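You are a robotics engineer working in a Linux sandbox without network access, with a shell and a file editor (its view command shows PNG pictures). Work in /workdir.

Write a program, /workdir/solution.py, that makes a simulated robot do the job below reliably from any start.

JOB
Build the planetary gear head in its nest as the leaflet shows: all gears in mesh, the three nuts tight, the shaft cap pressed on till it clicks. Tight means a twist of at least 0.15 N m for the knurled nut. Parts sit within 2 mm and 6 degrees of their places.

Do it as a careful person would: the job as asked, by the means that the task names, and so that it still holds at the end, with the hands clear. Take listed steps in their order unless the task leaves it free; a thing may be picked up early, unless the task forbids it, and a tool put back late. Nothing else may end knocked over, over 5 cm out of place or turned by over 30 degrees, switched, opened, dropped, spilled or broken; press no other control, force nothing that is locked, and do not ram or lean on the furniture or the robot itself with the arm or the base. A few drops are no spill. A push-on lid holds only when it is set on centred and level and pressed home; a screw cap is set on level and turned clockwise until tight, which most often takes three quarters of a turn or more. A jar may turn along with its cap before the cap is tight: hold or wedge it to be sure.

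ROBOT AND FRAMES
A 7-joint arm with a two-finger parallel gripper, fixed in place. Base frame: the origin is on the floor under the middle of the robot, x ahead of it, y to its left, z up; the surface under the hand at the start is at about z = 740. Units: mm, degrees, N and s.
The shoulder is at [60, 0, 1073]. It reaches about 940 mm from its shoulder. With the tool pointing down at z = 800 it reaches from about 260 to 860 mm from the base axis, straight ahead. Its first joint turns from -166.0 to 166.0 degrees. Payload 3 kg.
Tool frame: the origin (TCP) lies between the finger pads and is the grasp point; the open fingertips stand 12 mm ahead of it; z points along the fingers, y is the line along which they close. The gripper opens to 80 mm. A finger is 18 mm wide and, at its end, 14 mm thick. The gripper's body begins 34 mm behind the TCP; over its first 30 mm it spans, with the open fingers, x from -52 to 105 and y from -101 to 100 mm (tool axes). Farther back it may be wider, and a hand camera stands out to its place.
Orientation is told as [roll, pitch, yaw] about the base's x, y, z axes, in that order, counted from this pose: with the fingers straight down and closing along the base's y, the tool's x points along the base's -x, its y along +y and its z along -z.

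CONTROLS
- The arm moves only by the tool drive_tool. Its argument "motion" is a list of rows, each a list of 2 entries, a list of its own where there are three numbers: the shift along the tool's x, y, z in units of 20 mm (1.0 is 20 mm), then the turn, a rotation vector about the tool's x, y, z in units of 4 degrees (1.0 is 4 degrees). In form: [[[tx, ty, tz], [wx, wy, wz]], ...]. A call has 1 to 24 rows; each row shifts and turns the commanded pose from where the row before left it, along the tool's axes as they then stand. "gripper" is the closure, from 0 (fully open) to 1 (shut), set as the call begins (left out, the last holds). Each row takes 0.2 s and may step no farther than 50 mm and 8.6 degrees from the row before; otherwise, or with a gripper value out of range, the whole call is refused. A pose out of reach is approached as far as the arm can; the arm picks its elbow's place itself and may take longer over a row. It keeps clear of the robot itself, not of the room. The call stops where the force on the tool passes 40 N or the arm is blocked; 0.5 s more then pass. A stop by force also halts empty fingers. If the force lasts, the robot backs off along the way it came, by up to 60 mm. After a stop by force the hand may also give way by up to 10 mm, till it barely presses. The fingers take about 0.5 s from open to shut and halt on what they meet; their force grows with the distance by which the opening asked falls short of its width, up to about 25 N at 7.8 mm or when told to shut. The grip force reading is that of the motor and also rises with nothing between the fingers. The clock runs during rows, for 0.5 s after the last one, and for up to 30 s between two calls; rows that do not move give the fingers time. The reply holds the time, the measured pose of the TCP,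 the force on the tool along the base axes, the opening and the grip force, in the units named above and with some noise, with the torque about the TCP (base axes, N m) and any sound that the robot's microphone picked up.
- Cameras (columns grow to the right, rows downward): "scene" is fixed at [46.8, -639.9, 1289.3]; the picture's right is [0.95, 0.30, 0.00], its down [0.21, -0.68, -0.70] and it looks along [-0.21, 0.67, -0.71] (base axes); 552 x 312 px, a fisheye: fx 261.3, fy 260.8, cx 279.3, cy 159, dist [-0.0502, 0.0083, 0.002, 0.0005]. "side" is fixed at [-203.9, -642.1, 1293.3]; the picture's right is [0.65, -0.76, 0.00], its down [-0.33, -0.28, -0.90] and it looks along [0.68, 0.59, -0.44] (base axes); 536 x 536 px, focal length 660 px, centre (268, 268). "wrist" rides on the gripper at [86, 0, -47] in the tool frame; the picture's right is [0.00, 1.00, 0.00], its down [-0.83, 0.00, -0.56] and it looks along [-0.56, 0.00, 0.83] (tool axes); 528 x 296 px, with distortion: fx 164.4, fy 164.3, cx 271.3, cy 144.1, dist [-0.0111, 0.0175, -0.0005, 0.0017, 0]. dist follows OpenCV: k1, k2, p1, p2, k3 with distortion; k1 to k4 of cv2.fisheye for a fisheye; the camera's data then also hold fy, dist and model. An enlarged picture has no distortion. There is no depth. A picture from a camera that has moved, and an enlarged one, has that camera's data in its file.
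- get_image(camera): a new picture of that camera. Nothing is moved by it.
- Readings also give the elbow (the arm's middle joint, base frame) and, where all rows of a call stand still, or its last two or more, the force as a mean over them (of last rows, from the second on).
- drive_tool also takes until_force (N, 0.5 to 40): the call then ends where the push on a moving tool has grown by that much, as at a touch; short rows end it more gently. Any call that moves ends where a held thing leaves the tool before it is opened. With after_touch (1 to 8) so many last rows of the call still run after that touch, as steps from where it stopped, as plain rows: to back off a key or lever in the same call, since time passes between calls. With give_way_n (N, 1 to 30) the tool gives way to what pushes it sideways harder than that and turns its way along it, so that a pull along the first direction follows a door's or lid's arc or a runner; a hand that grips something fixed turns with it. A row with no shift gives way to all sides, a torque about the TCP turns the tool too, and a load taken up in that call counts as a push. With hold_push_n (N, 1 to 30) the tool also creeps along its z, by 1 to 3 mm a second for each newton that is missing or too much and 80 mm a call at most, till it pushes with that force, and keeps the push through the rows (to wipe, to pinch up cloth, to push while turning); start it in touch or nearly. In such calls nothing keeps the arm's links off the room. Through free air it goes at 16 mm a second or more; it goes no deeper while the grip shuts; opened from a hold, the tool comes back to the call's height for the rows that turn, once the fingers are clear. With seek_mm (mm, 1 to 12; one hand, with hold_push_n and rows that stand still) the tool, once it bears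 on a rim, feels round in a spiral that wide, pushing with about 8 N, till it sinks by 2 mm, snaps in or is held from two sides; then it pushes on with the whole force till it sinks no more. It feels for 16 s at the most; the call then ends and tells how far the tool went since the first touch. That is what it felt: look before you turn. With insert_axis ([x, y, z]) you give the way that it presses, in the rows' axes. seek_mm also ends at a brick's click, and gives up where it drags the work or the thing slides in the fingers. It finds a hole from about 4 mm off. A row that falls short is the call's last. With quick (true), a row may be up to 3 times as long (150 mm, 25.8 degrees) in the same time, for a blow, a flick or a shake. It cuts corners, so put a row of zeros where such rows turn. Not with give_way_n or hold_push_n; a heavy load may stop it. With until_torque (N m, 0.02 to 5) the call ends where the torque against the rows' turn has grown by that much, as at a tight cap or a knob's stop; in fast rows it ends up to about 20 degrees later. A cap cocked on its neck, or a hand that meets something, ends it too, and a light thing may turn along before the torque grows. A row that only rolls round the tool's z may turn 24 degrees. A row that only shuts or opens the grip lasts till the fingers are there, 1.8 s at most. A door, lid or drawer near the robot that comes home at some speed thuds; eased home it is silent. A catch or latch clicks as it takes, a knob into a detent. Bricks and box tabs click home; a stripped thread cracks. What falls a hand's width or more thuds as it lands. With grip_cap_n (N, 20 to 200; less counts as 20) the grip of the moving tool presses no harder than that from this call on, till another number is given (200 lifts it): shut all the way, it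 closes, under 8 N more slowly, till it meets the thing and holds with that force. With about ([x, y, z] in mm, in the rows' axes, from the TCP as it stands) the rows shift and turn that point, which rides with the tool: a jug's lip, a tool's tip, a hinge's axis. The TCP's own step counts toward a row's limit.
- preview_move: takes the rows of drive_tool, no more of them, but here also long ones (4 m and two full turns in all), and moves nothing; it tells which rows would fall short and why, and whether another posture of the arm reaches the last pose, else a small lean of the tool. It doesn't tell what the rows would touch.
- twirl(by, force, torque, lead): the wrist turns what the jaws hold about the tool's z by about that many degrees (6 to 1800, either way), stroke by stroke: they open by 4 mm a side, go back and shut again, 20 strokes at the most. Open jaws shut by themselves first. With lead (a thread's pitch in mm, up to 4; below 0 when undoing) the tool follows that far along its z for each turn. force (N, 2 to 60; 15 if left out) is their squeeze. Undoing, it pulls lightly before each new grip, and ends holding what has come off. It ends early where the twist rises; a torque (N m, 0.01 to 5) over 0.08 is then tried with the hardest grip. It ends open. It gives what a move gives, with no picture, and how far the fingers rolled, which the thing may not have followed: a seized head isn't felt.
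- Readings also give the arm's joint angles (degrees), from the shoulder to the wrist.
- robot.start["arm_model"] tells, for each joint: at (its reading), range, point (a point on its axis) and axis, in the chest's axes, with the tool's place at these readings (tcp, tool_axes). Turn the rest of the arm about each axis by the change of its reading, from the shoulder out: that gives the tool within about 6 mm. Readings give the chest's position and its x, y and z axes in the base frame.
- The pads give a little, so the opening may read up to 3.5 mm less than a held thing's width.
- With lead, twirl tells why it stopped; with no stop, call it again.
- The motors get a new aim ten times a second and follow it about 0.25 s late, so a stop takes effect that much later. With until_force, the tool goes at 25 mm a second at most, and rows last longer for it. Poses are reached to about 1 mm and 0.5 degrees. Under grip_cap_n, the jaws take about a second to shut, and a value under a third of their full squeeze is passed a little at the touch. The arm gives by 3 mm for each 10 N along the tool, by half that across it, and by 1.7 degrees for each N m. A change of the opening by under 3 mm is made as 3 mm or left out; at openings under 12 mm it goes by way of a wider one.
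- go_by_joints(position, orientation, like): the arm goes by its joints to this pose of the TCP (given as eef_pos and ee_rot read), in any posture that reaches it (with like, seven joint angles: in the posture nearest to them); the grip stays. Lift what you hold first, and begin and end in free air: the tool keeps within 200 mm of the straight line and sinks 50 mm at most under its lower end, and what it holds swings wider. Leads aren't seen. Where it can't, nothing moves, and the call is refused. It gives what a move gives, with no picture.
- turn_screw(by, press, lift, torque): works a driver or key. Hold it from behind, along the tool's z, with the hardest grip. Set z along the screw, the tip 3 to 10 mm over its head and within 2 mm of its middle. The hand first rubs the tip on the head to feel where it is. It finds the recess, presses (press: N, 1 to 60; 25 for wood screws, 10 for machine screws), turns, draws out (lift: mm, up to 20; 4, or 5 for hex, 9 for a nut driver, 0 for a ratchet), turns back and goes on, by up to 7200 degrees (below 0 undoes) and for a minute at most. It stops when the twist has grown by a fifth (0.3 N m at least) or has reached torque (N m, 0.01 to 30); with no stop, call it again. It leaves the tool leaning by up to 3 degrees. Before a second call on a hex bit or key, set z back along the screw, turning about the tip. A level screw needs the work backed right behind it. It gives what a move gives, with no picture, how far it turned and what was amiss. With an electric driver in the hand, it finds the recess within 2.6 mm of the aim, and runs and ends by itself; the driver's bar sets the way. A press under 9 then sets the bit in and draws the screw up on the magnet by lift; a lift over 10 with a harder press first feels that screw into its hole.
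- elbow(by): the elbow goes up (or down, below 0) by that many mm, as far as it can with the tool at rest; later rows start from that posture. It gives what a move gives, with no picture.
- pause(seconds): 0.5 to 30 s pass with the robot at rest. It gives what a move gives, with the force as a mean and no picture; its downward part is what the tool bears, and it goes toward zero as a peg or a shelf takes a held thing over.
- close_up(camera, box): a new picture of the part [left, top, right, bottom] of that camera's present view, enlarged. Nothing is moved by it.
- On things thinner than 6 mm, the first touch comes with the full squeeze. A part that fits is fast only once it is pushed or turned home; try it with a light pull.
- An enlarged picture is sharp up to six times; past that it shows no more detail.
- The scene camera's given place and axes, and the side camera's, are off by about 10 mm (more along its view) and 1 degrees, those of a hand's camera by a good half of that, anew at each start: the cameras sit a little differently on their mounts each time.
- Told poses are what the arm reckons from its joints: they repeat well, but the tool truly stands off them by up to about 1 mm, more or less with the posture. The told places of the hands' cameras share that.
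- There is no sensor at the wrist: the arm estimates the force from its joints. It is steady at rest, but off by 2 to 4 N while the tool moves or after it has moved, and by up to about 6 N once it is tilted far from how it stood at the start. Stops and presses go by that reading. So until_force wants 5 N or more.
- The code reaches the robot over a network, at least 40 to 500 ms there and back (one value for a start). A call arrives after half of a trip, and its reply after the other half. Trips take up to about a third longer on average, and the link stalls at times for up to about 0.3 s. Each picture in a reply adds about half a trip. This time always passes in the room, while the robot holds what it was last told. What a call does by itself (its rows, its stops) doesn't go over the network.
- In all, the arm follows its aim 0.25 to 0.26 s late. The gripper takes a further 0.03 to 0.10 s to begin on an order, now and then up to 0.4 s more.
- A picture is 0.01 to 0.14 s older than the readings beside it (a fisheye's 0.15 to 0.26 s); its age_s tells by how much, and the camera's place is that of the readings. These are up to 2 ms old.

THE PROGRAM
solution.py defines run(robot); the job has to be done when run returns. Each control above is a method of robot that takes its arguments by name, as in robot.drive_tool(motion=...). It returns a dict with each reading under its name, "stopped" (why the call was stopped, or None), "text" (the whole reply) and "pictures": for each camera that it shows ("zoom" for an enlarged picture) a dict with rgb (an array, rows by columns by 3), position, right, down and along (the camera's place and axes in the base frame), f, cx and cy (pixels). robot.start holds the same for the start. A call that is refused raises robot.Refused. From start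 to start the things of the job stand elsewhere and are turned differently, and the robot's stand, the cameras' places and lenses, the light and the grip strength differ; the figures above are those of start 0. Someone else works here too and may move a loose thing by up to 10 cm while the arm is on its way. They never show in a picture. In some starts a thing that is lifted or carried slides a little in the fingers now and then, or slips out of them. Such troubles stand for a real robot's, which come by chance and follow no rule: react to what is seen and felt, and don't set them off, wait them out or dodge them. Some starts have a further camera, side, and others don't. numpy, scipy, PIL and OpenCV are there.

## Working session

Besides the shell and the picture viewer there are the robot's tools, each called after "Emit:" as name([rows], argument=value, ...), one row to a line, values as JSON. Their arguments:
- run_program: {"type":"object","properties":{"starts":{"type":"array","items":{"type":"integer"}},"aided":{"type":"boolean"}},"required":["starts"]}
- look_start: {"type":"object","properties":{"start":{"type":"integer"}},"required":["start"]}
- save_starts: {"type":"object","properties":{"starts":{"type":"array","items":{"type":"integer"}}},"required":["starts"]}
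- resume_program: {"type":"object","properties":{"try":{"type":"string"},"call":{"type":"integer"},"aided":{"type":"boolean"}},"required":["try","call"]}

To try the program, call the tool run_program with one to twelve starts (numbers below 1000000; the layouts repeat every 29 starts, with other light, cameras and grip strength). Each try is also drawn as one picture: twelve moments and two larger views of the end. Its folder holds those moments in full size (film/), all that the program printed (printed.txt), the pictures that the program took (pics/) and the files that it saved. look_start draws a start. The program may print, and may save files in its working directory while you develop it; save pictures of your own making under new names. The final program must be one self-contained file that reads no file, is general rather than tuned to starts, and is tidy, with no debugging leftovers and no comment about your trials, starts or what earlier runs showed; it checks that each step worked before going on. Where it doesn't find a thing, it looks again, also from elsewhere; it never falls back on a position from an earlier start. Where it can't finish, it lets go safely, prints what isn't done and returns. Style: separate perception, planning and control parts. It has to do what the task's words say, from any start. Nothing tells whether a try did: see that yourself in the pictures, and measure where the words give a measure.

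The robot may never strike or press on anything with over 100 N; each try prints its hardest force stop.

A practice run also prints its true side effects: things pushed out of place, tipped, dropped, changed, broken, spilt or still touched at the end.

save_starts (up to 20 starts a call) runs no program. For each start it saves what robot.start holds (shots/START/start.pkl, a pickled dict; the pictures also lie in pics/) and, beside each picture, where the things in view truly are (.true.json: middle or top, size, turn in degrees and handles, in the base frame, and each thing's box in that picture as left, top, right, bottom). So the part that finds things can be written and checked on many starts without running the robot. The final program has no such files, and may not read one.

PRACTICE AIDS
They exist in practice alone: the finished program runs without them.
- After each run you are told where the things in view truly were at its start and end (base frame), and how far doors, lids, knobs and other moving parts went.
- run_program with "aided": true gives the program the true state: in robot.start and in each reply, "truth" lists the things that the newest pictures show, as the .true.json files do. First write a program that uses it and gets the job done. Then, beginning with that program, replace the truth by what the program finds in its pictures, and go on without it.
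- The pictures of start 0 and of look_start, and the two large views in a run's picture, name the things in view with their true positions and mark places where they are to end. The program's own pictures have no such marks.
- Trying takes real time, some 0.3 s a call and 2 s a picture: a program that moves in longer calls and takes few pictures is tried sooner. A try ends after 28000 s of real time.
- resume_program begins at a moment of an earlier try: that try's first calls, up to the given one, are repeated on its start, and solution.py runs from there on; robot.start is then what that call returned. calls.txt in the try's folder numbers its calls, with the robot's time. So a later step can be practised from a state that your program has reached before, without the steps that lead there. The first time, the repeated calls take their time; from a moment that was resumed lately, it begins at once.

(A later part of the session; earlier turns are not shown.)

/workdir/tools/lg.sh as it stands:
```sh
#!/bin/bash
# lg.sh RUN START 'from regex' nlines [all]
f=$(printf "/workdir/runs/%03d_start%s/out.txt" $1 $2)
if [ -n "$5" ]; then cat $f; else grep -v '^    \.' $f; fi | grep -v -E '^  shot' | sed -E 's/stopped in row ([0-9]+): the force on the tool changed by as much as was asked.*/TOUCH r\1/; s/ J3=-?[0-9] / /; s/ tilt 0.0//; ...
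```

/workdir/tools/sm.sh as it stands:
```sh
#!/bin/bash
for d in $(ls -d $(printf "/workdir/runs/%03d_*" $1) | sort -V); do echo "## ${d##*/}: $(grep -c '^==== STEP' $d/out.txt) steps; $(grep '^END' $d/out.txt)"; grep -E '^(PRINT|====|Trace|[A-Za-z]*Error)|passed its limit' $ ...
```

```bash
cd /workdir; tools/sm.sh 29
```

```text
## 029_start0: 2 steps; END real 1224 cpu 153
   [bearing/0 call 98] the bearing slipped out of the fingers
   [bearing/0 call 98] the bearing is not seen in its seat
      2    [bearing/0 call 98] no bearing is to be seen
   [bearing/0 call 98] Stopped: the bearing did not go in. Not built in: bearing, output carrier, tall ring gear, steel planet gear, 
## 029_start2: 3 steps; END real 405 cpu 69
      4    [output carrier/0 call] the hand cannot get at the output carrier
   [output carrier/0 call] Stopped: the output carrier did not go in. Not built in: output carrier, tall ring gear, steel planet gear, st
## 029_start4: 2 steps; END real 508 cpu 144
      4    [bearing/0 call 171] the hand cannot get at the input pinion
   [bearing/0 call 171] Stopped: the bearing did not go in. Not built in: bearing, output carrier, tall ring gear, steel planet gear, 
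## 029_start13: 8 steps; END real 774 cpu 102
   [bearing/0 call 102] #133 limit at 40
   [steel planet gear/0] #254 limit at 40
      4    [stage carrier/0 call] the hand cannot get at the stage carrier
   [stage carrier/0 call] Stopped: the stage carrier did not go in. Not built in: stage carrier, short ring gear, nylon planet gear, nyl
## 029_start17: 5 steps; END real 519 cpu 86
      4    [steel planet gear/0] the steel planet gear is not where it was just now
   [steel planet gear/0] Stopped: the steel planet gear did not go in. Not built in: steel planet gear, steel planet gear, steel planet
## 029_start21: 8 steps; END real 820 cpu 111
   [steel planet gear/2] the steel planet gear slipped out of the fingers
      4    [stage carrier/0 call] the hand cannot get at the stage carrier
   [stage carrier/0 call] Stopped: the stage carrier did not go in. Not built in: stage carrier, short ring gear, nylon planet gear, nyl
```

```bash
cd /workdir; tools/lg.sh 29 0 '> insert bearing' 12 all; echo; grep -E 'stage carrier' runs/029_start13/out.txt runs/029_start21/out.txt | grep identify | cut -c1-150; echo; tools/lg.sh 29 17 'STEP steel' 16; echo; tools/lg.sh 29 4 'STEP output' 60 | grep -v '^   #' | cut -c1-150
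```

```text
> insert bearing/0 [461.10 99.12 786.10] yaw 29.8
    .111 drive n13  t210 [460.2 96.9 875.9] [0.5 -0.1 59.7] F[-1 0 -4] w30.9 g25 J3=-37 J7=-46 
   #112 elbow n0 by=200 t211 [460.1 96.7 875.2] [0.5 -0.1 60.1] F[-1 -1 -2] w30.9 g25 J3=-37 J7=-47 out of reach, approached as far as the arm can: row 1
    .113 drive n7  t213 [459.1 97.8 819.0] [0.4 -0.1 59.6] F[1 0 1] w30.9 g25 J3=-29 J7=-60 
  held bearing [-2.22 -0.53 15.95] change [0.16 0.06 0.24] [ 0.02 -0.04  0.  ] score 0.62 
    .115 drive n3  t214 [458.9 98.1 811.9] [0.5 -0.1 59.6] F[2 -2 -1] w30.9 g25 J3=-30 J7=-63 
    .116 drive n6  t216 [459.4 98.0 812.0] [0.5 -0.1 59.6] F[1 0 -1] w30.9 g25 J3=-30 J7=-63 
    .117 drive n6  t218 [459.7 98.0 811.9] [0.5 -0.1 59.6] F[0 0 0] w30.9 g25 J3=-30 J7=-63 
   #118 drive n6  t219 [459.6 97.3 811.9] [0.4 0.0 59.7] F[2 0 -1] w0.0 g20 J3=-30 J7=-63 stopped in row 6: the held thing left the tool; the commanded pose is now the measured one
! insert the bearing slipped out of the fingers
PRINT the bearing slipped out of the fingers; trying again
> recover bearing the bearing slipped out of the fingers

runs/029_start13/out.txt:  identify scan [ 507.51 -283.51] -> stage carrier [511.86 -284.41 769.20] yaw 158.0 tilt 180.0
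runs/029_start21/out.txt:  identify scan [668.94 121.64] -> stage carrier [643.66 75.54 740.00] yaw 76.4 tilt 0.0
runs/029_start21/out.txt:  identify look_closely [640.4   77.06] -> stage carrier [643.21 75.38 770.00] yaw 114.0 tilt 180.0

==== STEP steel planet gear/0 call 193 real 470
  plan (grip(6.0, 0.0) lean 0, True) heading 6
   #194 drive n1 gripp=0.575 t352 [472.7 71.5 881.9] [0.0 -0.1 60.0] F[0 0 0] w34.3 g0 J3=13 J7=-50 
> look_closely steel planet gear [619.77 199.30 740.70] yaw -0.0 6.00
  identify look_closely [620.19 199.24] -> steel planet gear [619.27 199.12 740.70] yaw -0.0
  plan (grip(354.0, 0.0) lean 0, True) heading -0
> pick steel planet gear [619.27 199.12 740.70] yaw 5.6 view grip(354.0, 0.0) lean 0
  measure steel planet gear [617.96 198.03 740.38] yaw 5.6 moved [-1.31 -1.1  -0.32] score 0.12
! pick the steel planet gear is not where it was just now
PRINT the steel planet gear is not where it was just now; trying again
> recover steel planet gear the steel planet gear is not where it was just now
> survey fn [619.4 198.7 772.2] (320.00)
   #203 drive n1 gripp=0 t366 [619.1 198.5 782.3] [0.2 0.0 -0.2] F[0 -1 1] w79.8 g0 J7=23 
  plan (grip(354.0, 0.0) lean 0, True) heading -0
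   #204 drive n1 gripp=0.575 t367 [619.1 198.4 782.2] [0.2 0.0 -0.2] F[0 -1 1] w34.3 g0 J7=23 
> look_closely steel planet gear [619.27 199.12 740.70] yaw 5.6 -0.39

==== STEP output flange/0 call 89 real 257
  plan (grip(12.0, 2.0) lean 0, False) heading -268
> look_closely output carrier [389.31 338.80 774.50] yaw 79.9 -268.08
  identify look_closely [385.02 357.1 ] -> None
> survey fn [389.31 338.8  806.45] (320.00)
  patches 1
  identify scan [379.67 331.28] -> output carrier [383.92 335.26 746.50] yaw 81.8
  plan (grip(12.0, -2.0) lean 0, False) heading -266
> look_closely output carrier [383.92 335.26 746.50] yaw 81.8 -266.16
  identify look_closely [381.7  342.83] -> None
> survey fn [383.92 335.26 778.45] (320.00)
  patches 1
  identify scan [380.02 331.42] -> output carrier [384.04 335.26 746.50] yaw -158.1
  plan (grip(252.0, -2.0) lean 0, False) heading -266
> look_closely output carrier [384.04 335.26 746.50] yaw -158.1 -266.13
  identify look_closely [381.82 342.93] -> None
> survey fn [384.04 335.26 778.45] (320.00)
  patches 1
  identify scan [379.7  331.03] -> output carrier [384.17 335.26 746.50] yaw -158.1
  plan (grip(252.0, -2.0) lean 0, False) heading -266
> look_closely output carrier [384.17 335.26 746.50] yaw -158.1 -266.10
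  identify look_closely [381.55 343.2 ] -> None
> survey fn [384.17 335.26 778.45] (320.00)
  patches 1
  identify scan [379.2  331.07] -> output carrier [383.69 335.39 746.50] yaw 81.8
  plan (grip(120.0, 44.5) lean 0, True) heading -239
> look_closely output flange [292.21 468.93 740.50] yaw 1.1 -238.89
  identify look_closely [285.03 478.41] -> output flange [291.60 469.30 740.50] yaw 3.1
  plan (grip(120.0, 44.5) lean 0, True) heading -237
> pick output flange [291.60 469.30 740.50] yaw 3.1 view grip(120.0, 44.5) lean 0
  measure output flange [291.40 469.32 740.61] yaw 2.5 moved [-0.2   0.02  0.11] score 0.69
     tips 15.7 
  shut [44.93  0.01 61.81] change [ 0.12  0.01 -0.  ] [-0.    0.   -0.06] score 0.72 
> insert output flange/0 [396.06 396.33 774.50] yaw -75.0
  held output flange [51.93 -0.44 56.13] change [ 6.99 -0.45 -5.68] [ 0.16  7.66 -0.33] score 0.64 
     tips 55.8 load [0.15 -0.02 5.30] yaw -120.0 tilt 0.3
     tips 50.1 load [2.45 0.24 -0.48] yaw -120.0 tilt 0.1
  seated output flange [0.68 -0.99 2.61] yaw -1.1 tilt 0.9 score 0.30
```

```bash
cd /workdir; wc -l src/*; cat src/00_head.py src/10_shapes.py src/15_bench.py
```

```text
   107 src/00_head.py
   206 src/10_shapes.py
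   117 src/15_bench.py
   287 src/20_view.py
   166 src/25_find.py
   186 src/27_identify.py
    32 src/30_camera.py
   236 src/40_plan.py
   268 src/45_grasp.py
   150 src/50_arm.py
   463 src/60_job.py
  2218 total
"""Builds the planetary gear head in its nest, in the order of the leaflet.

The file has five parts: geometry, the shapes of the parts, perception, planning and control;
the job at its end ties them together. Units are mm, degrees and N. Poses are 4 x 4 matrices.
"""
from contextlib import suppress
from dataclasses import dataclass, field, replace
from functools import cache, cached_property
from itertools import product

import cv2
import numpy as np
from scipy import ndimage
from scipy.optimize import least_squares
from scipy.spatial.transform import Rotation


class Trouble(Exception):
    """A step did not work out; the text says what is amiss."""


class Dropped(Trouble):
    """The part has slipped out of the fingers."""


# ======================================================================================
# Geometry
# ======================================================================================

TOOL_DOWN = np.diag([-1.0, 1.0, -1.0])
UP = np.array([0.0, 0.0, 1.0])


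def rotation(vector):
    """The matrix of a rotation vector in degrees."""
    return cv2.Rodrigues(np.radians(np.asarray(vector, float)))[0]


def rotation_vector(matrix):
    return Rotation.from_matrix(matrix).as_rotvec(degrees=True)


def pose(position=(0, 0, 0), axes=np.eye(3)):
    result = np.eye(4)
    result[:3, :3], result[:3, 3] = axes, position
    return result


def upright(position, yaw=0.0):
    return pose(position, rotation([0, 0, yaw]))


def tool_pose(position, heading, lean=0.0):
    """The tool with its camera looking along `heading`, the fingers leaning that way by `lean`."""
    return pose(position, rotation([0, 0, heading]) @ rotation([0, -lean, 0]) @ TOOL_DOWN)


def inverse(frame):
    return pose(-frame[:3, :3].T @ frame[:3, 3], frame[:3, :3].T)


def transform(frame, points):
    return np.asarray(points, float) @ frame[:3, :3].T + frame[:3, 3]


def shifted(frame, shift):
    return pose(frame[:3, 3] + shift, frame[:3, :3])


def raised(frame, height):
    return shifted(frame, height * UP)


def bearing_of(vector):
    return float(np.degrees(np.arctan2(vector[1], vector[0])))


def direction(angle):
    """The level unit vectors at these angles from the x axis."""
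    angle = np.radians(angle)
    return np.stack([np.cos(angle), np.sin(angle), np.zeros_like(angle)], -1)


def yaw_of(frame):
    return bearing_of(frame[:3, 0])


def heading_of(tool):
    return bearing_of(tool[:3, 1]) - 90


def tilt_of(frame):
    """The angle between a frame's z axis and the upward vertical."""
    return float(np.degrees(np.arccos(np.clip(frame[2, 2], -1, 1))))


def wrap(angle, period=360.0):
    return (angle + period / 2) % period - period / 2


def level_distance(a, b):
    return float(np.hypot(a[0] - b[0], a[1] - b[1]))


def unit(vectors):
    return vectors / np.maximum(np.linalg.norm(vectors, axis=-1, keepdims=True), 1e-9)


# ======================================================================================
# The shapes of the parts (each in its own frame: z along its axis, zero at its foot)
# ======================================================================================

STUD_CIRCLE, STUD_TOP = 44.5, 72.5
PIN_CIRCLE = 20.25
NEST_TOP, NEST_RADIUS = 34.0, 56.0
PLATE_TOP, PLATE_HALF = 6.0, 67.0
PLANET_TEETH, SUN_TEETH, RING_TEETH = 15, 12, 42
PALE = ("matt", "shiny")


@dataclass(eq=False)
class Shape:
    name: str
    colours: tuple
    rims: list                                  # circular edges: x, y, z, radius
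    solids: list                                # tubes: x, y, bottom, top, bore radius, radius
    shafts: list = field(default_factory=list)  # cylinders seen in outline: x, y, bottom, top, radius
    period: int = 0                             # it looks the same after this turn; 0 if round
    rests: tuple = (0,)                         # the tilts at which it comes to rest on a table
    reversible: bool = False                    # either of its faces may be the upper one

    @property
    def keyed(self):
        """Whether its outline tells how it is turned."""
        return self.period >= 120

    @property
    def radius(self):
        return max(np.hypot(s[0], s[1]) + s[5] for s in self.solids)

    @property
    def height(self):
        return max(s[3] for s in self.solids)

    def lowest(self, axes):
        """The height of the lowest point over the shape's origin, when it is turned so."""
        return min(axes[2] @ (x, y, z) - radius * np.hypot(*axes[2, :2])
                   for x, y, bottom, top, _, radius in self.solids for z in (bottom, top))

    @cached_property
    def weight_heights(self):
        """For each whole degree of tilt, how high its centre of mass is when it touches a table."""
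        volumes = [(radius ** 2 - bore ** 2) * (top - bottom) for _, _, bottom, top, bore, radius in self.solids]
        centre = np.average([(solid[2] + solid[3]) / 2 for solid in self.solids], weights=volumes)
        return [centre * np.cos(np.radians(tilt)) - self.lowest(tilted(tilt)) for tilt in range(181)]

    def falls_to(self, tilt):
        """The rest that it finds when it is let go on a table at that tilt."""
        tilt, heights = int(np.clip(round(tilt), 0, 180)), self.weight_heights
        while (lower := min((tilt, max(tilt - 1, 0), min(tilt + 1, 180)), key=heights.__getitem__)) != tilt:
            tilt = lower
        return min(self.rests, key=lambda rest: abs(rest - tilt))


def tilted(tilt):
    """The axes of a shape that is tilted towards x; lying, it has one of its three lugs or pins on top."""
    return rotation([0, tilt, 0]) @ rotation([0, 0, 180 if 0 < tilt < 180 else 0])


def both_faces(height, *rims):
    """Rims of the upper face, given by depth and radius, and their like on the lower face."""
    return [(z, radius) for depth, radius in rims for z in (height - depth, depth)]


def centred(*rows):
    return [(0.0, 0.0, *row) for row in rows]


def around(circle, *rows, count=3, phase=0.0):
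    """The rows repeated at even steps round a circle."""
    places = circle * direction(phase + np.arange(count) * 360 / count)
    return [(x, y, *row) for x, y, _ in places for row in rows]


def nest_shape():
    pins = [dict(phase=side * 13.8) for side in (-1, 1)]
    return Shape(
        "nest", ("blue",),
        rims=(around(83.44, (6.9, 4.0), count=4, phase=45) + centred((33.0, 56.0), (32.6, 6.3))
              + [rim for pin in pins for rim in around(45.77, (39.4, 3.0), **pin)]),
        solids=(centred((PLATE_TOP, NEST_TOP, 6.3, NEST_RADIUS), (0, PLATE_TOP, 0, PLATE_HALF))
                + around(60, (0, PLATE_TOP, 0, 26), count=4, phase=45)
                + around(81, (0, PLATE_TOP, 0, 12), count=4, phase=45)
                + [solid for pin in pins for solid in around(45.77, (34, 39.4, 0, 3), **pin)]),
        period=360)


def flange_shape(name, colours, studs):
    lug_rims = [(7.7, 7.5)] + ([(STUD_TOP, 1.5)] if studs else [(8.0, 4.3), (7.0, 3.1)])
    return Shape(
        name, colours,
        rims=(centred((7.7, 38), (0.5, 38), (18, 19.5), (18, 17.2), (17, 16.2), (11, 16.2))
              + around(STUD_CIRCLE, *lug_rims)),
        solids=(centred((0, 8, 7.5, 38), (8, 17.6, 16.2, 20))
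                + around(STUD_CIRCLE, (0, 8, 0 if studs else 3.1, 7.5))
                + (around(STUD_CIRCLE, (8, STUD_TOP, 0, 3)) if studs else [])),
        shafts=around(STUD_CIRCLE, (12, 68, 2.9)) if studs else [],
        period=120, rests=(0, 101) if studs else (0, 180))


def ring_shape(name, colours, height):
    return Shape(
        name, colours,
        rims=(centred(*both_faces(height, (0.3, 38), (0, 33.4)))
              + around(STUD_CIRCLE, *both_faces(height, (0.3, 7.5), (0, 4.3), (1, 3.1)))),
        solids=(centred((0, height, 33.4, 38), (2, height - 2, 31, 34))
                + around(STUD_CIRCLE, (0, height, 3.1, 7.5))),
        shafts=centred((1, height - 1, 38)) + around(STUD_CIRCLE, (1, height - 1, 7.5)),
        period=120, rests=(0, 90), reversible=True)


def carrier_shape(name, colours, plate, foot_radius, shaft, lying):
    return Shape(
        name, colours,
        rims=(centred((plate, 27.4), (plate - 0.6, 28), (plate - 5.2, 28))
              + around(PIN_CIRCLE, (plate + 11.6, 1.8), (plate + 10.4, 3), (plate, 3))),
        solids=(centred((plate - 5.5, plate - 0.6, 0, 28), (plate - 0.6, plate, 0, 27.4), (0, plate - 5, 0, foot_radius))
                + around(PIN_CIRCLE, (plate, plate + 10.4, 0, 3), (plate, plate + 11.6, 0, 1.8))),
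        shafts=around(PIN_CIRCLE, (plate + 1, plate + 10, 3)) + (centred((1, plate - 6, 6)) if shaft else []),
        period=120, rests=(0, lying, 180))


def planet_shape(name, colours):
    return Shape(
        name, colours,
        rims=centred(*both_faces(12, (0, 9.35), (0, 3.9), (0.8, 3.05))),
        solids=centred((0.8, 11.2, 3.05, 9.35), (0, 12, 3.9, 9.35), (2, 10, 9, 11.5)),
        period=360 // PLANET_TEETH, rests=(0, 90), reversible=True)


NEST = nest_shape()
OUTPUT_FLANGE = flange_shape("output flange", PALE, studs=True)
INPUT_FLANGE = flange_shape("input flange", ("blue",), studs=False)
TALL_RING = ring_shape("tall ring gear", ("black",), 31.0)
SHORT_RING = ring_shape("short ring gear", PALE, 19.0)
OUTPUT_CARRIER = carrier_shape("output carrier", PALE, 52.3, 6.0, shaft=True, lying=65)
STAGE_CARRIER = carrier_shape("stage carrier", ("golden",), 17.6, 10.5, shaft=False, lying=36)
STEEL_PLANET = planet_shape("steel planet gear", ("shiny",))
NYLON_PLANET = planet_shape("nylon planet gear", ("matt",))
BEARING = Shape("bearing", ("partly blue",),
                rims=centred(*both_faces(9.8, (0.1, 13.05), (0.1, 8.25), (0.6, 16), (0.6, 6))),
                solids=centred((0.6, 9.2, 6, 16), (0, 9.8, 7, 15)),
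                shafts=centred((1, 9, 16)),
                rests=(0, 90), reversible=True)
PINION = Shape("input pinion", ("black", *PALE),
               rims=centred((47.2, 4.55), (46, 5.8), (12, 5.8)),
               solids=centred((0, 11, 0, 10.5), (11, 46, 0, 5.8), (46, 47.2, 0, 4.55)),
               shafts=centred((13, 45, 5.8)),
               rests=(0, 97))
NUT = Shape("knurled nut", ("golden",),
            rims=centred((16, 9.25), (15.8, 3.1), (6.2, 9.6), (0.2, 6.5), (0.2, 3.1)),
            solids=centred((0, 6, 3, 6.5), (6, 15, 3, 10), (15, 16, 3.1, 9.25)),
            shafts=centred((7.5, 14.5, 9.9), (0.5, 5.5, 6.5)),
            rests=(0, 60, 90, 180))
CAP = Shape("shaft cap", ("golden",),
            rims=centred((13.7, 7.26), (12.45, 8.54), (0, 8.54), (0, 6.3)),
            solids=centred((0, 11, 6, 8.54), (11, 12.45, 0, 8.54), (12.45, 13.7, 0, 7.26)),
            shafts=centred((1, 11.5, 8.54)),
            rests=(0, 90, 180))
HOLDER = Shape("holder", PALE,
               rims=centred((52.2, 14.5), (52.2, 7.4), (51.1, 6.3)) + around(25, (6.2, 4), count=2),
               solids=(centred((0, 52.2, 6.3, 14.5)) + around(13, (0, 6, 0, 18.5), count=2)
                       + around(27.3, (0, 6, 0, 7.5), count=2, phase=26) + around(27.3, (0, 6, 0, 7.5), count=2, phase=-26)),
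               shafts=centred((8, 51, 14.5)),
               period=180)
PINS = Shape("carrier's pins", PALE,
             rims=around(PIN_CIRCLE, (11.6, 1.8), (10.4, 3), (0, 3)),
             solids=around(PIN_CIRCLE, (0, 10.4, 0, 3), (10.4, 11.6, 0, 1.8)),
             shafts=around(PIN_CIRCLE, (1, 10, 3)),
             period=120)


@dataclass(eq=False)
class Thing:
    shape: Shape
    frame: np.ndarray

    @property
    def position(self):
        return self.frame[:3, 3]

    @property
    def middle(self):
        return transform(self.frame, self.shape.height / 2 * UP)

    @property
    def floor(self):
        """The height of its lowest point."""
        return self.position[2] + self.shape.lowest(self.frame[:3, :3])

    def reversed(self):
        return Thing(self.shape, self.frame @ pose(self.shape.height * UP, rotation([180, 0, 0])))

    def hull(self, margin=0.0):
        """Points round its foot and its top."""
        ring = (self.shape.radius + margin) * direction(np.arange(0, 360, 30))
        return transform(self.frame, np.concatenate([ring, ring + self.shape.height * UP]))

    def circles(self):
        """For each of its solids, points round the solid's two ends."""
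        ring = direction(np.arange(0, 360, 15))
        return [transform(self.frame, [[x, y, z] + radius * ring for z in (bottom, top)])
                for x, y, bottom, top, _, radius in self.shape.solids]


# ======================================================================================
# The bench: what is known to stand where
# ======================================================================================

FAR = 30.0
LEAFLET_LEAN, LEAFLET_HEIGHT, LEAFLET_DEPTH = 25.0, 285.0, 230.0
WALL_BEHIND_NEST, WALL_HEIGHT = 520.0, 520.0
TABLE_FRONT, TABLE_HALF_WIDTH = 205.0, 640.0


class Block:
    """A convex solid that stands on the table, given by its faces: outward normal and offset."""

    def __init__(self, frame, faces):
        faces = np.array(faces, float)
        self.normals = faces[:, :3] @ frame[:3, :3].T
        self.offsets = faces[:, 3] + self.normals @ frame[:3, 3]

    def gap(self, points):
        return float((points @ self.normals.T - self.offsets).max(1).min())

    def headroom(self, points, margin):
        outside = points @ self.normals.T - self.offsets - margin
        roofs = self.normals[:, 2] > 0.1
        over = outside[np.all(outside[:, ~roofs] < 0, 1)]
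        return float((over[:, roofs] / self.normals[roofs, 2]).max(1).min(initial=FAR))

    def hides(self, points, eye, margin):
        rates = (points - eye) @ self.normals.T
        shares = (self.offsets + margin - self.normals @ eye) / np.where(np.abs(rates) < 1e-6, 1e-6, rates)
        enters, leaves = np.where(rates < 0, shares, 0).max(-1), np.where(rates >= 0, shares, 1).min(-1)
        return enters < np.minimum(leaves, 1)


def leaflet_block(foot, half_width):
    """The leaflet on its stand; `foot` is the middle of its front edge, with x pointing back."""
    lean = np.radians(LEAFLET_LEAN)
    return Block(foot, [(-np.cos(lean), 0, np.sin(lean), 0), (0, 0, 1, LEAFLET_HEIGHT), (1, 0, 0, LEAFLET_DEPTH),
                        (0, 1, 0, half_width), (0, -1, 0, half_width)])


def wall_block(nest):
    return Block(nest, [(-1, 0, 0, -WALL_BEHIND_NEST), (0, 0, 1, WALL_HEIGHT)])


def columns_of(things):
    """The things as upright tubes that stand on the table: x, y, top, bore radius, radius."""
    columns = []
    for thing in things:
        slope = np.sin(np.radians(tilt_of(thing.frame)))
        for x, y, bottom, top, bore, radius in thing.shape.solids:
            if slope < 0.1:
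                ends = transform(thing.frame, [[x, y, bottom], [x, y, top]])
                columns.append((*ends[1, :2], ends[:, 2].max() + slope * radius, bore if bore > 10 else -FAR, radius))
                continue
            rim = max(radius - 6, 0) * direction(np.arange(0, 360, 15 if radius > 6 else 360))
            for z in np.linspace(top, bottom, 2 + int((top - bottom) / 6)):
                columns += [(*point[:2], point[2] + slope * min(radius, 6), -FAR, min(radius, 6))
                            for point in transform(thing.frame, np.concatenate([rim, rim / 2]) + [x, y, z])]
    return np.array(columns).reshape(-1, 5)


class Obstacles:
    """Measures how far points are from things and blocks. Nothing can be passed from below."""

    def __init__(self, things, blocks=()):
        self.columns, self.blocks = columns_of(things), blocks

    def offsets(self, points):
        """For the points and the columns near each other: the gaps sideways and upwards."""
        points = points[points[:, 2] < self.columns[:, 2].max(initial=0) + FAR]
        low, high = points[:, :2].min(0, initial=1e4) - FAR, points[:, :2].max(0, initial=-1e4) + FAR
        middles, radii = self.columns[:, :2], self.columns[:, 4:]
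        x, y, top, bore, radius = self.columns[np.all((middles + radii > low) & (middles - radii < high), 1)].T
        out = np.hypot(points[:, :1] - x, points[:, 1:2] - y)
        return np.maximum(out - radius, bore - out), points[:, 2:] - top

    def gap(self, points):
        aside, above = self.offsets(points)
        gaps = np.where((aside > 0) & (above > 0), np.hypot(aside, above), np.maximum(aside, above))
        return min([float(gaps.min(initial=FAR))] + [block.gap(points) - 8 for block in self.blocks])

    def headroom(self, points, margin):
        """How far the points can sink till they meet something that is within the margin sideways."""
        aside, above = self.offsets(points)
        return min([float(above[aside < margin].min(initial=FAR))]
                   + [block.headroom(points, margin + 8) for block in self.blocks])


@dataclass
class Bench:
    table: float = 740.0
    nest: np.ndarray = None
    blocks: list = field(default_factory=list)
    fixed: list = field(default_factory=list)    # the nest, the holder and the parts built in
    loose: list = field(default_factory=list)    # the parts seen lying about
    wanted: list = field(default_factory=list)   # the shapes of all parts not yet built in

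    @property
    def base(self):
        """The frame of the gear head, at the foot of its output flange."""
        return raised(self.nest, NEST_TOP)

    @property
    def loose_top(self):
        """No loose part reaches above this, wherever it has been moved."""
        return self.table + max([shape.height for shape in self.wanted] + [20.0]) + 6

    def spans(self, points):
        """Whether the points lie over the table."""
        local = transform(inverse(self.nest), points)
        return (local[..., 0] > -TABLE_FRONT) & (np.abs(local[..., 1]) < TABLE_HALF_WIDTH)

    def obstacles(self, without=None):
        return Obstacles([thing for thing in self.fixed + self.loose if thing is not without], self.blocks)
```

```bash
cd /workdir; cat src/60_job.py
```

```text
# ======================================================================================
# The job: looking round
# ======================================================================================

class Scout:
    """Moves the camera about and keeps the record of the bench up to date."""
    OVERVIEW_RADIUS, OVERVIEW_HEIGHT = 400.0, 340.0
    SURVEY_HEIGHTS = (320.0, 230.0, 380.0)
    NEST_VIEWS = ((-90, 35, 0, 100), (0, 110, 60, 150), (0, 0, -70, 130), (0, 35, 0, 100),
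                  (90, 35, 0, 100), (170, 35, 0, 100))   # heading; the TCP ahead, aside and above

    def __init__(self, arm, camera, bench):
        self.arm, self.camera, self.bench = arm, camera, bench
        self.mat = None
        self.nest_views = []
        self.doubts = []

    def overview(self, azimuth, radius):
        place = SHOULDER + radius * direction(azimuth)
        return tool_pose([*place[:2], self.bench.table + self.OVERVIEW_HEIGHT], azimuth)

    def place_nest(self, nest):
        self.bench.nest, self.bench.table = nest, nest[2, 3]
        self.bench.fixed = [Thing(NEST, nest)] + self.bench.fixed[1:]

    def find_nest(self):
        first = azimuth_of(self.arm.tool[:3, 3])
        self.arm.unfold(self.overview(first, self.OVERVIEW_RADIUS))
        for radius, azimuth in product((self.OVERVIEW_RADIUS, 500.0), (first, 0, 50, -50, 100, -100)):
            self.arm.travel(self.overview(azimuth, radius))
            view = self.camera.whole()
            spot = spot_nest(view, self.bench.table)
            nest = spot is not None and fit_nest(self.camera.framing(Thing(NEST, upright(spot)).hull(15)), spot)
            if isinstance(nest, np.ndarray):
                self.place_nest(upright([*nest[:2, 3], self.bench.table], yaw_of(nest)))
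                self.bench.blocks = [wall_block(self.bench.nest)]
                self.mat = mat_colour(view, self.bench.nest)
                return
        raise Trouble("the nest is nowhere to be seen")

    def find_leaflet(self):
        """Finds the leaflet's stand, which the hand has to keep clear of. Gives the view that shows it."""
        for ahead, aside, lean in ((130, 0, -10), (60, 0, 0), (100, 120, -10), (100, -120, -10)):
            tool = tool_pose(transform(self.bench.nest, [ahead, aside, 360]), yaw_of(self.bench.nest), lean)
            self.arm.travel(leaned_into_reach(tool))
            view = self.camera.whole()
            if self.place_leaflet(view):
                return view
        raise Trouble("the leaflet is nowhere to be seen")

    def place_leaflet(self, view):
        found = find_leaflet(view, self.mat, self.bench.nest)
        if found:
            self.bench.blocks = [wall_block(self.bench.nest), leaflet_block(*found)]
        return bool(found)

    def calibrate(self):
        """Learns the camera's true mount and the nest's exact place."""
        bench = self.bench
        leaflet_view = self.find_leaflet()
        self.nest_views = [self.camera.framing(bench.fixed[0].hull())]
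        for turn, ahead, aside, above in self.NEST_VIEWS:
            heading = azimuth_of(bench.nest[:3, 3]) + turn
            tool = upright(bench.base[:3, 3], heading) @ tool_pose([ahead, aside, above], 0)
            if reachable(tool) and in_free_air(tool, FULL_OPENING, bench, bench.obstacles()):
                self.arm.travel(tool)
                self.nest_views.append(self.camera.framing(bench.fixed[0].hull()))
        self.camera.mount, nest = calibrate(self.nest_views, bench.nest, self.camera.mount)
        if agreement(NEST, nest, self.nest_views) < 0.5:
            raise Trouble("the nest does not look as it should")
        self.place_nest(nest)
        leaflet_view.set_mount(self.camera.mount)
        self.place_leaflet(leaflet_view)

    def touch_nest(self):
        """Feels the height of the nest, and ties the camera's measures to it."""
        arm, bench = self.arm, self.bench
        tool = plan_press(bench.base[:3, 3], 0, heading_of(arm.tool), bench.obstacles())
        arm.open_to(0)
        arm.travel(raised(tool, 20))
        if not arm.feel(35, step=1.0):
            raise Trouble("the nest cannot be felt where it was seen")
        error = arm.tool[2, 3] - tool[2, 3]
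        arm.rise(20)
        self.camera.mount, nest = calibrate(self.nest_views, raised(bench.nest, error), self.camera.mount)
        self.place_nest(nest)
        for thing in bench.loose + bench.fixed[1:]:
            thing.frame = raised(thing.frame, error)

    def note(self, thing):
        """Puts a thing on the record, in the place of any other that was thought to be right there."""
        for things in (self.bench.loose, self.bench.fixed):
            things[:] = [other for other in things if things is self.bench.fixed and other.shape is not HOLDER
                         or level_distance(other.middle, thing.middle) > 0.6 * (other.shape.radius + thing.shape.radius)]
        (self.bench.fixed if thing.shape is HOLDER else self.bench.loose).append(thing)

    def scan(self):
        """Takes stock of what the camera sees from where it is."""
        bench, view = self.bench, self.camera.whole()
        gone = vanished(view, self.mat, bench)
        bench.loose = [thing for thing in bench.loose if thing not in gone]
        for patch in new_patches(view, self.mat, bench, 46):
            middle = patch.mean(0)
            zoom, found = None, True
            for _ in range(3):
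                known = silhouette(view, bench.loose + bench.fixed[1:], 3.0)
                rest = patch[view.sample(known.astype(np.float32), view.project(patch)[None])[0] < 0.5]
                if not found or len(rest) < 0.15 * len(patch):
                    break
                zoom = zoom or self.camera.framing(middle + (patch - middle) * 1.15 + unit(patch - middle) * 14)
                found = identify(zoom, self.mat, bench, rest)
                if found:
                    self.note(found)
                elif len(rest) > 25:
                    self.doubts.append(rest.mean(0))

    def missing(self):
        """The shapes of which fewer are on the record than there must be."""
        known = [thing.shape for thing in self.bench.loose + self.bench.fixed if thing in self.bench.loose
                 or thing.shape is HOLDER]
        wanted = self.bench.wanted + [HOLDER]
        return {shape for shape in wanted if known.count(shape) < wanted.count(shape)}

    def survey(self, found, near=None, heights=SURVEY_HEIGHTS):
        """Looks all over the table, beginning near that point, until `found` says yes."""
        arm, bench = self.arm, self.bench
        arm.open_to(FULL_OPENING)
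        for height in heights:
            cells = bench_cells(bench)
            while not found():
                close = cells[np.linalg.norm((cells - near)[:, :2], axis=1) < 130] if near is not None else []
                tool = len(close) and next_look(close, height, arm.goal, FULL_OPENING, bench)
                if not isinstance(tool, np.ndarray):
                    tool = next_look(cells, height, arm.goal, FULL_OPENING, bench)
                if tool is None:
                    break
                cells = cells[~covered(cells, tool, bench)]
                arm.travel(tool)
                self.scan()
            self.check_doubts(found)

    def check_doubts(self, found):
        """Takes a closer look at patches that could not be made out."""
        doubts, self.doubts, seen = self.doubts, [], []
        for point in doubts:
            others = seen + [thing.middle for thing in self.bench.loose + self.bench.fixed]
            if not found() and all(level_distance(point, other) > 35 for other in others):
                seen.append(point)
                with suppress(Trouble):
                    ring = point + 45 * direction(np.arange(0, 360, 45))
                    self.arm.travel(look_pose(ring, azimuth_of(point), 190, self.bench))
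                    self.scan()
        self.doubts = []

    def find(self, shape, near=None):
        """The handiest loose thing of that shape."""
        def candidates():
            return [thing for thing in self.bench.loose if thing.shape is shape]

        if not candidates():
            self.survey(candidates, near)
        if not candidates():
            raise Trouble(f"no {shape.name} is to be seen")
        return min(candidates(), key=lambda thing: (tilt_of(thing.frame) > 10,
                                                    level_distance(thing.middle, self.bench.nest[:3, 3])))

    def look_closely(self, thing, heading):
        """Makes the thing out anew from near by. Gives it and the view; or None, if it is no longer there."""
        bench = self.bench
        self.arm.travel(look_pose(thing.hull(), heading, 150, bench))
        view = self.camera.framing(thing.hull(14))
        bench.loose.remove(thing)
        seen = identify(view, self.mat, bench, view.ground(view.project(thing.hull()), bench.table))
        if seen:
            self.note(seen)
        if not seen or seen.shape is not thing.shape:
            self.survey(lambda: thing.shape not in self.missing(), thing.middle, self.SURVEY_HEIGHTS[:1])
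            return None
        if seen.shape.period and not seen.shape.keyed and not lies_tilted(seen.frame):
            seen.frame = seen.frame @ upright([0, 0, 0], tooth_phase(view, seen.frame))
        return seen, view


# ======================================================================================
# The job: taking parts up and setting them down
# ======================================================================================

class Handler:
    """Gets a part into the hand so that it can be built in."""

    def __init__(self, scout):
        self.scout, self.arm, self.camera, self.bench = scout, scout.arm, scout.camera, scout.bench

    def plan_grip(self, thing, seats):
        """A grip for the thing, and whether it can be built in with that grip or has to be moved first."""
        grip = seats and not overhangs_nest(thing, self.bench) and plan_straight_grip(thing, seats, self.bench)
        if grip:
            return grip, True
        ways = [thing, thing.reversed()] if thing.shape.reversible and lies_tilted(thing.frame) else [thing]
        options = [(*plan, way.frame) for way in ways if (plan := plan_moving_grip(way, self.bench))]
        if not options:
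            raise Trouble(f"the hand cannot get at the {thing.shape.name}")
        _, grip, thing.frame = min(options, key=lambda option: option[0])
        return grip, False

    def take(self, thing, seats):
        """Takes the thing up if it suits the seats, and tells so; else sets it down in a better place."""
        grip, _ = self.plan_grip(thing, seats)
        self.arm.open_to(HOLDS[thing.shape].width + HOLDS[thing.shape].gap)
        looked = self.scout.look_closely(thing, heading_of(grip.tool_for(thing)))
        if not looked:
            return False
        grip, ready = self.plan_grip(looked[0], seats)
        self.pick(*looked, grip)
        if not ready:
            self.set_down()
        return ready

    def fetch(self, shape, seats):
        for _ in range(6):
            if self.take(self.scout.find(shape), seats):
                return
        raise Trouble(f"the {shape.name} does not come to stand where it can be taken")

    def pick(self, thing, first_view, grip):
        arm, shape, hold = self.arm, thing.shape, HOLDS[thing.shape]
        tool = grip.tool_for(thing)
        above = np.concatenate(thing.circles())[..., 2].max() + 5 - transform(tool, finger_points(hold.width))[:, 2].min()
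        arm.travel(raised(tool, above + 2))
        measured, score = measure(thing, [first_view, self.camera.framing(thing.hull(5))])
        if score < LEAST_AGREEMENT:
            raise Trouble(f"the {shape.name} is not where it was just now")
        thing.frame = measured.frame
        arm.settle(raised(grip.tool_for(thing), above), tolerance=min(0.9, hold.gap / 10))
        if arm.feel(above, 8.0, 4.0) and arm.tool[2, 3] > grip.tool_for(thing)[2, 3] + 2:
            raise Trouble(f"the fingers met something on their way to the {shape.name}")
        arm.shut()
        if not arm.grips(shape):
            arm.open_to(hold.width + hold.gap)
            raise Trouble(f"the fingers did not get hold of the {shape.name}")
        self.bench.loose.remove(thing)
        pinched = transform(inverse(arm.tool) @ thing.frame, hold.pinch * UP)
        thing.frame = shifted(thing.frame, -pinched[1] * arm.tool[:3, 1])
        view = self.camera.framing(thing.hull(3))
        freedom = [1.5, 1.5, 0, 0, 0, 3 * (shape.keyed or lies_tilted(thing.frame))]
        arm.load = load_of(Thing(shape, refine(shape, thing.frame, [view], freedom, reaches=(1.8, 1.2, 0.7, 0.4, 0.3))), arm.tool)
        arm.rise(14, 3.5)

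    def look_at_load(self):
        """Measures how the part sits in the hand now."""
        load = self.arm.load
        held = load.at(self.arm.tool)
        view = self.camera.framing(np.concatenate([held.hull(3), held.hull(3) - 6 * UP]))
        frame, score = fit_held(load.shape, held.frame, view)
        if score > LEAST_AGREEMENT:
            load.grasp = inverse(self.arm.tool) @ frame

    def set_down(self):
        """Stands the load on a free place of the mat."""
        arm, load = self.arm, self.arm.load
        tool = plan_set_down(load, arm.tool, self.bench)
        stand = load.at(tool)
        arm.travel(raised(tool, 18))
        self.look_at_load()
        arm.follow(line(arm.goal, raised(load.tool_for(stand.frame), 8), 4.0))
        arm.feel(14)
        stand = load.at(arm.tool)
        arm.open_to(HOLDS[load.shape].width + HOLDS[load.shape].gap)
        rest = load.shape.falls_to(tilt_of(stand.frame))
        yaw = bearing_of(stand.frame[:3, 2]) if 0 < rest < 180 else yaw_of(stand.frame)
        frame = resting_pose(load.shape, rest, yaw, np.array([*stand.middle[:2], self.bench.table]))
        self.bench.loose.append(Thing(load.shape, frame))
        arm.rise(20, 4.0)

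    def clear_nest(self):
        """Moves away whatever reaches into the room of the gear head."""
        for _ in range(4):
            in_the_way = [thing for thing in self.bench.loose if overhangs_nest(thing, self.bench)]
            if in_the_way:
                self.take(in_the_way[0], [])


# ======================================================================================
# The job: building the gear head
# ======================================================================================

class Builder:
    """Carries out the steps of the leaflet and checks each of them."""
    ATTEMPTS = 7
    SEATED_WITHIN = 1.4

    def __init__(self, handler):
        self.handler, self.scout = handler, handler.scout
        self.arm, self.camera, self.bench = handler.arm, handler.camera, handler.bench
        self.pins = None
        self.stage = []    # the top carrier and the planet gears on it

    def install(self, step):
        for _ in range(self.ATTEMPTS):
            try:
                self.handler.clear_nest()
                self.try_step(step)
                return
            except Trouble as trouble:
                print(f"{trouble}; trying again")
                self.recover(step.shape, trouble)
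        raise Trouble(f"the {step.shape.name} did not go in")

    def recover(self, shape, trouble):
        """Gets the hand free and the record of the bench right again."""
        with suppress(Dropped):
            if self.arm.load:
                self.handler.set_down()
        place = self.arm.tool[:3, 3]
        self.arm.travel(raised(self.arm.goal, 10))
        self.scout.survey(lambda: shape not in self.scout.missing(), place, Scout.SURVEY_HEIGHTS[:1])

    def try_step(self, step):
        seats = seats_of(step, self.bench.base, self.pins)
        self.handler.fetch(step.shape, seats)
        _, seat = best_seat(self.arm.load, seats, self.bench.obstacles())
        self.insert(step, seat)
        if step.shape is NUT:
            self.screw_on(seat)
        elif step.shape is CAP:
            self.arm.clicked = False
            self.arm.press(13, [self.arm.goal] * 10)
        self.release(step.shape)
        if step.shape in (BEARING, CAP):
            self.press_home(step, seat, (15, 28))
        frame = self.inspect(step, seat)
        if frame is None and step.shape is not NUT:
            felt = self.press_home(step, seat, (12,))
            frame = self.inspect(step, seat, 3.0 if felt else self.SEATED_WITHIN)
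        if frame is None:
            raise Trouble(f"the {step.shape.name} is not seen in its seat")
        self.record(step, frame)

    def insert(self, step, seat):
        """Lowers the load into its seat, as far as it can go while it is held."""
        arm, load, hold = self.arm, self.arm.load, HOLDS[step.shape]

        def height():
            return load.at(arm.tool).position[2] - seat[2, 3]

        for _ in range(2):
            arm.travel(raised(load.tool_for(seat), step.entry + 10))
            self.handler.look_at_load()
            target = load.tool_for(seat)
            lowest = max(step.rest, release_height(target, hold.width + hold.slack, self.bench.obstacles()))
            arm.settle(raised(target, step.entry + 2.5), load.grasp[:3, 3])
            for radius in (0.8, 1.5, 2.3, None):
                arm.feel(height() - lowest + 2, 7.0)
                if height() > lowest + 1.2 and radius:
                    arm.work_in(radius, step.wiggle, 8)
                if height() <= lowest + 1.2:
                    return
            arm.rise(step.entry + 4 - height(), 3.0)
        raise Trouble(f"the {step.shape.name} does not slide into its place")

    def release(self, shape):
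        self.arm.open_to(HOLDS[shape].width + HOLDS[shape].slack)
        self.arm.rise(max(shape.height, 20), 4.0)

    def press_home(self, step, seat, forces):
        """Presses on the part with the fingertips. Tells whether it is then down in its seat."""
        arm, hold = self.arm, HOLDS[step.shape]
        top = transform(seat, (hold.top or step.shape.height) * UP)
        obstacles = Obstacles(self.bench.fixed + [Thing(step.shape, seat)], self.bench.blocks)
        tool = plan_press(top, hold.spread, heading_of(arm.tool), obstacles)
        above = step.entry + 5
        arm.travel(raised(tool, max(above, self.bench.base[2, 3] + STUD_TOP + 5 - top[2])))
        arm.open_to(hold.spread)
        arm.settle(raised(tool, above), tolerance=0.6)
        arm.feel(above + 3)
        for force in forces:
            arm.press(force, [arm.goal] * 12)
        down = arm.tool[2, 3] - tool[2, 3] < self.SEATED_WITHIN
        arm.press(3, [arm.goal] * 5)
        arm.rise(25, 4.0)
        return down

    def screw_on(self, seat):
        arm = self.arm
        for _ in range(4):
            arm.twirl(by=1800, lead=0.4, torque=0.3, force=20)
            if arm.stopped:
                return
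        raise Trouble("the nut does not get tight")

    def inspect(self, step, seat, within=SEATED_WITHIN):
        """Looks at the seat. Gives the part's pose if it sits there well, else None."""
        arm, bench = self.arm, self.bench
        heading = heading_of(arm.tool)
        stack_top = max(thing.hull()[:, 2].max() for thing in bench.fixed + [Thing(step.shape, seat)])
        middle = bench.base[:3, 3] if step.shape is not NUT else seat[:3, 3]
        arm.travel(tool_pose([*(middle + 25 * direction(heading))[:2], stack_top + 34], heading))
        arm.open_to(FULL_OPENING)
        blockers = [thing for thing in bench.fixed if thing.shape not in (NEST, HOLDER)]
        if step.shape in (STEEL_PLANET, NYLON_PLANET):
            view = self.camera.framing(Thing(PINS, self.pins).hull(14))
            turn = self.follow_pins(view, step.place)
            seat = turn @ seat
        else:
            view = self.camera.framing(Thing(step.shape, seat).hull(8))
        frame, score = fit_seated(step.shape, seat, view, min(step.entry, 16) + 3, blockers)
        error = inverse(seat) @ frame
        if score < LEAST_AGREEMENT or abs(error[2, 3]) > within or tilt_of(error) > 3:
            return None
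        frame = upright(seat[:3, 3], yaw_of(frame))
        if step.shape in (OUTPUT_CARRIER, STAGE_CARRIER):
            self.stage = []
            self.pins = upright(transform(frame, HOLDS[step.shape].top * UP),
                                yaw_of(bench.base) + wrap(yaw_of(inverse(bench.base) @ frame), 120))
            self.follow_pins(view, 0)
        return frame

    def follow_pins(self, view, planets):
        """Measures how the top carrier stands now, and turns it so on the record. Gives the motion."""
        blockers = [thing for thing in self.bench.fixed[1:] if thing not in self.stage]
        pins = fit_pins(self.pins, planets, view, blockers)
        turn, self.pins = pins @ inverse(self.pins), pins
        for thing in self.stage:
            thing.frame = turn @ thing.frame
        return turn

    def record(self, step, frame):
        thing = Thing(step.shape, frame)
        self.bench.fixed.append(thing)
        self.bench.wanted.remove(step.shape)
        if step.shape in (OUTPUT_CARRIER, STAGE_CARRIER, STEEL_PLANET, NYLON_PLANET):
            self.stage.append(thing)


def withdraw(handler):
    """Puts down what the hand still holds, and takes it clear of everything."""
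    arm = handler.arm
    with suppress(Trouble):
        if arm.load:
            handler.set_down()
    with suppress(Trouble):
        arm.travel(handler.scout.overview(azimuth_of(arm.tool[:3, 3]), Scout.OVERVIEW_RADIUS))


def run(robot):
    bench = Bench(wanted=[step.shape for step in STEPS])
    arm = Arm(robot, bench)
    scout = Scout(arm, Camera(robot, arm), bench)
    handler = Handler(scout)
    try:
        scout.find_nest()
        scout.calibrate()
        scout.survey(lambda: not scout.missing(), bench.nest[:3, 3], Scout.SURVEY_HEIGHTS[:2])
        scout.touch_nest()
        builder = Builder(handler)
        for step in STEPS:
            builder.install(step)
        print("The gear head is built.")
    except (Trouble, robot.Refused) as trouble:
        print(f"Stopped: {trouble}. Not built in: {', '.join(shape.name for shape in bench.wanted)}.")
    withdraw(handler)
```

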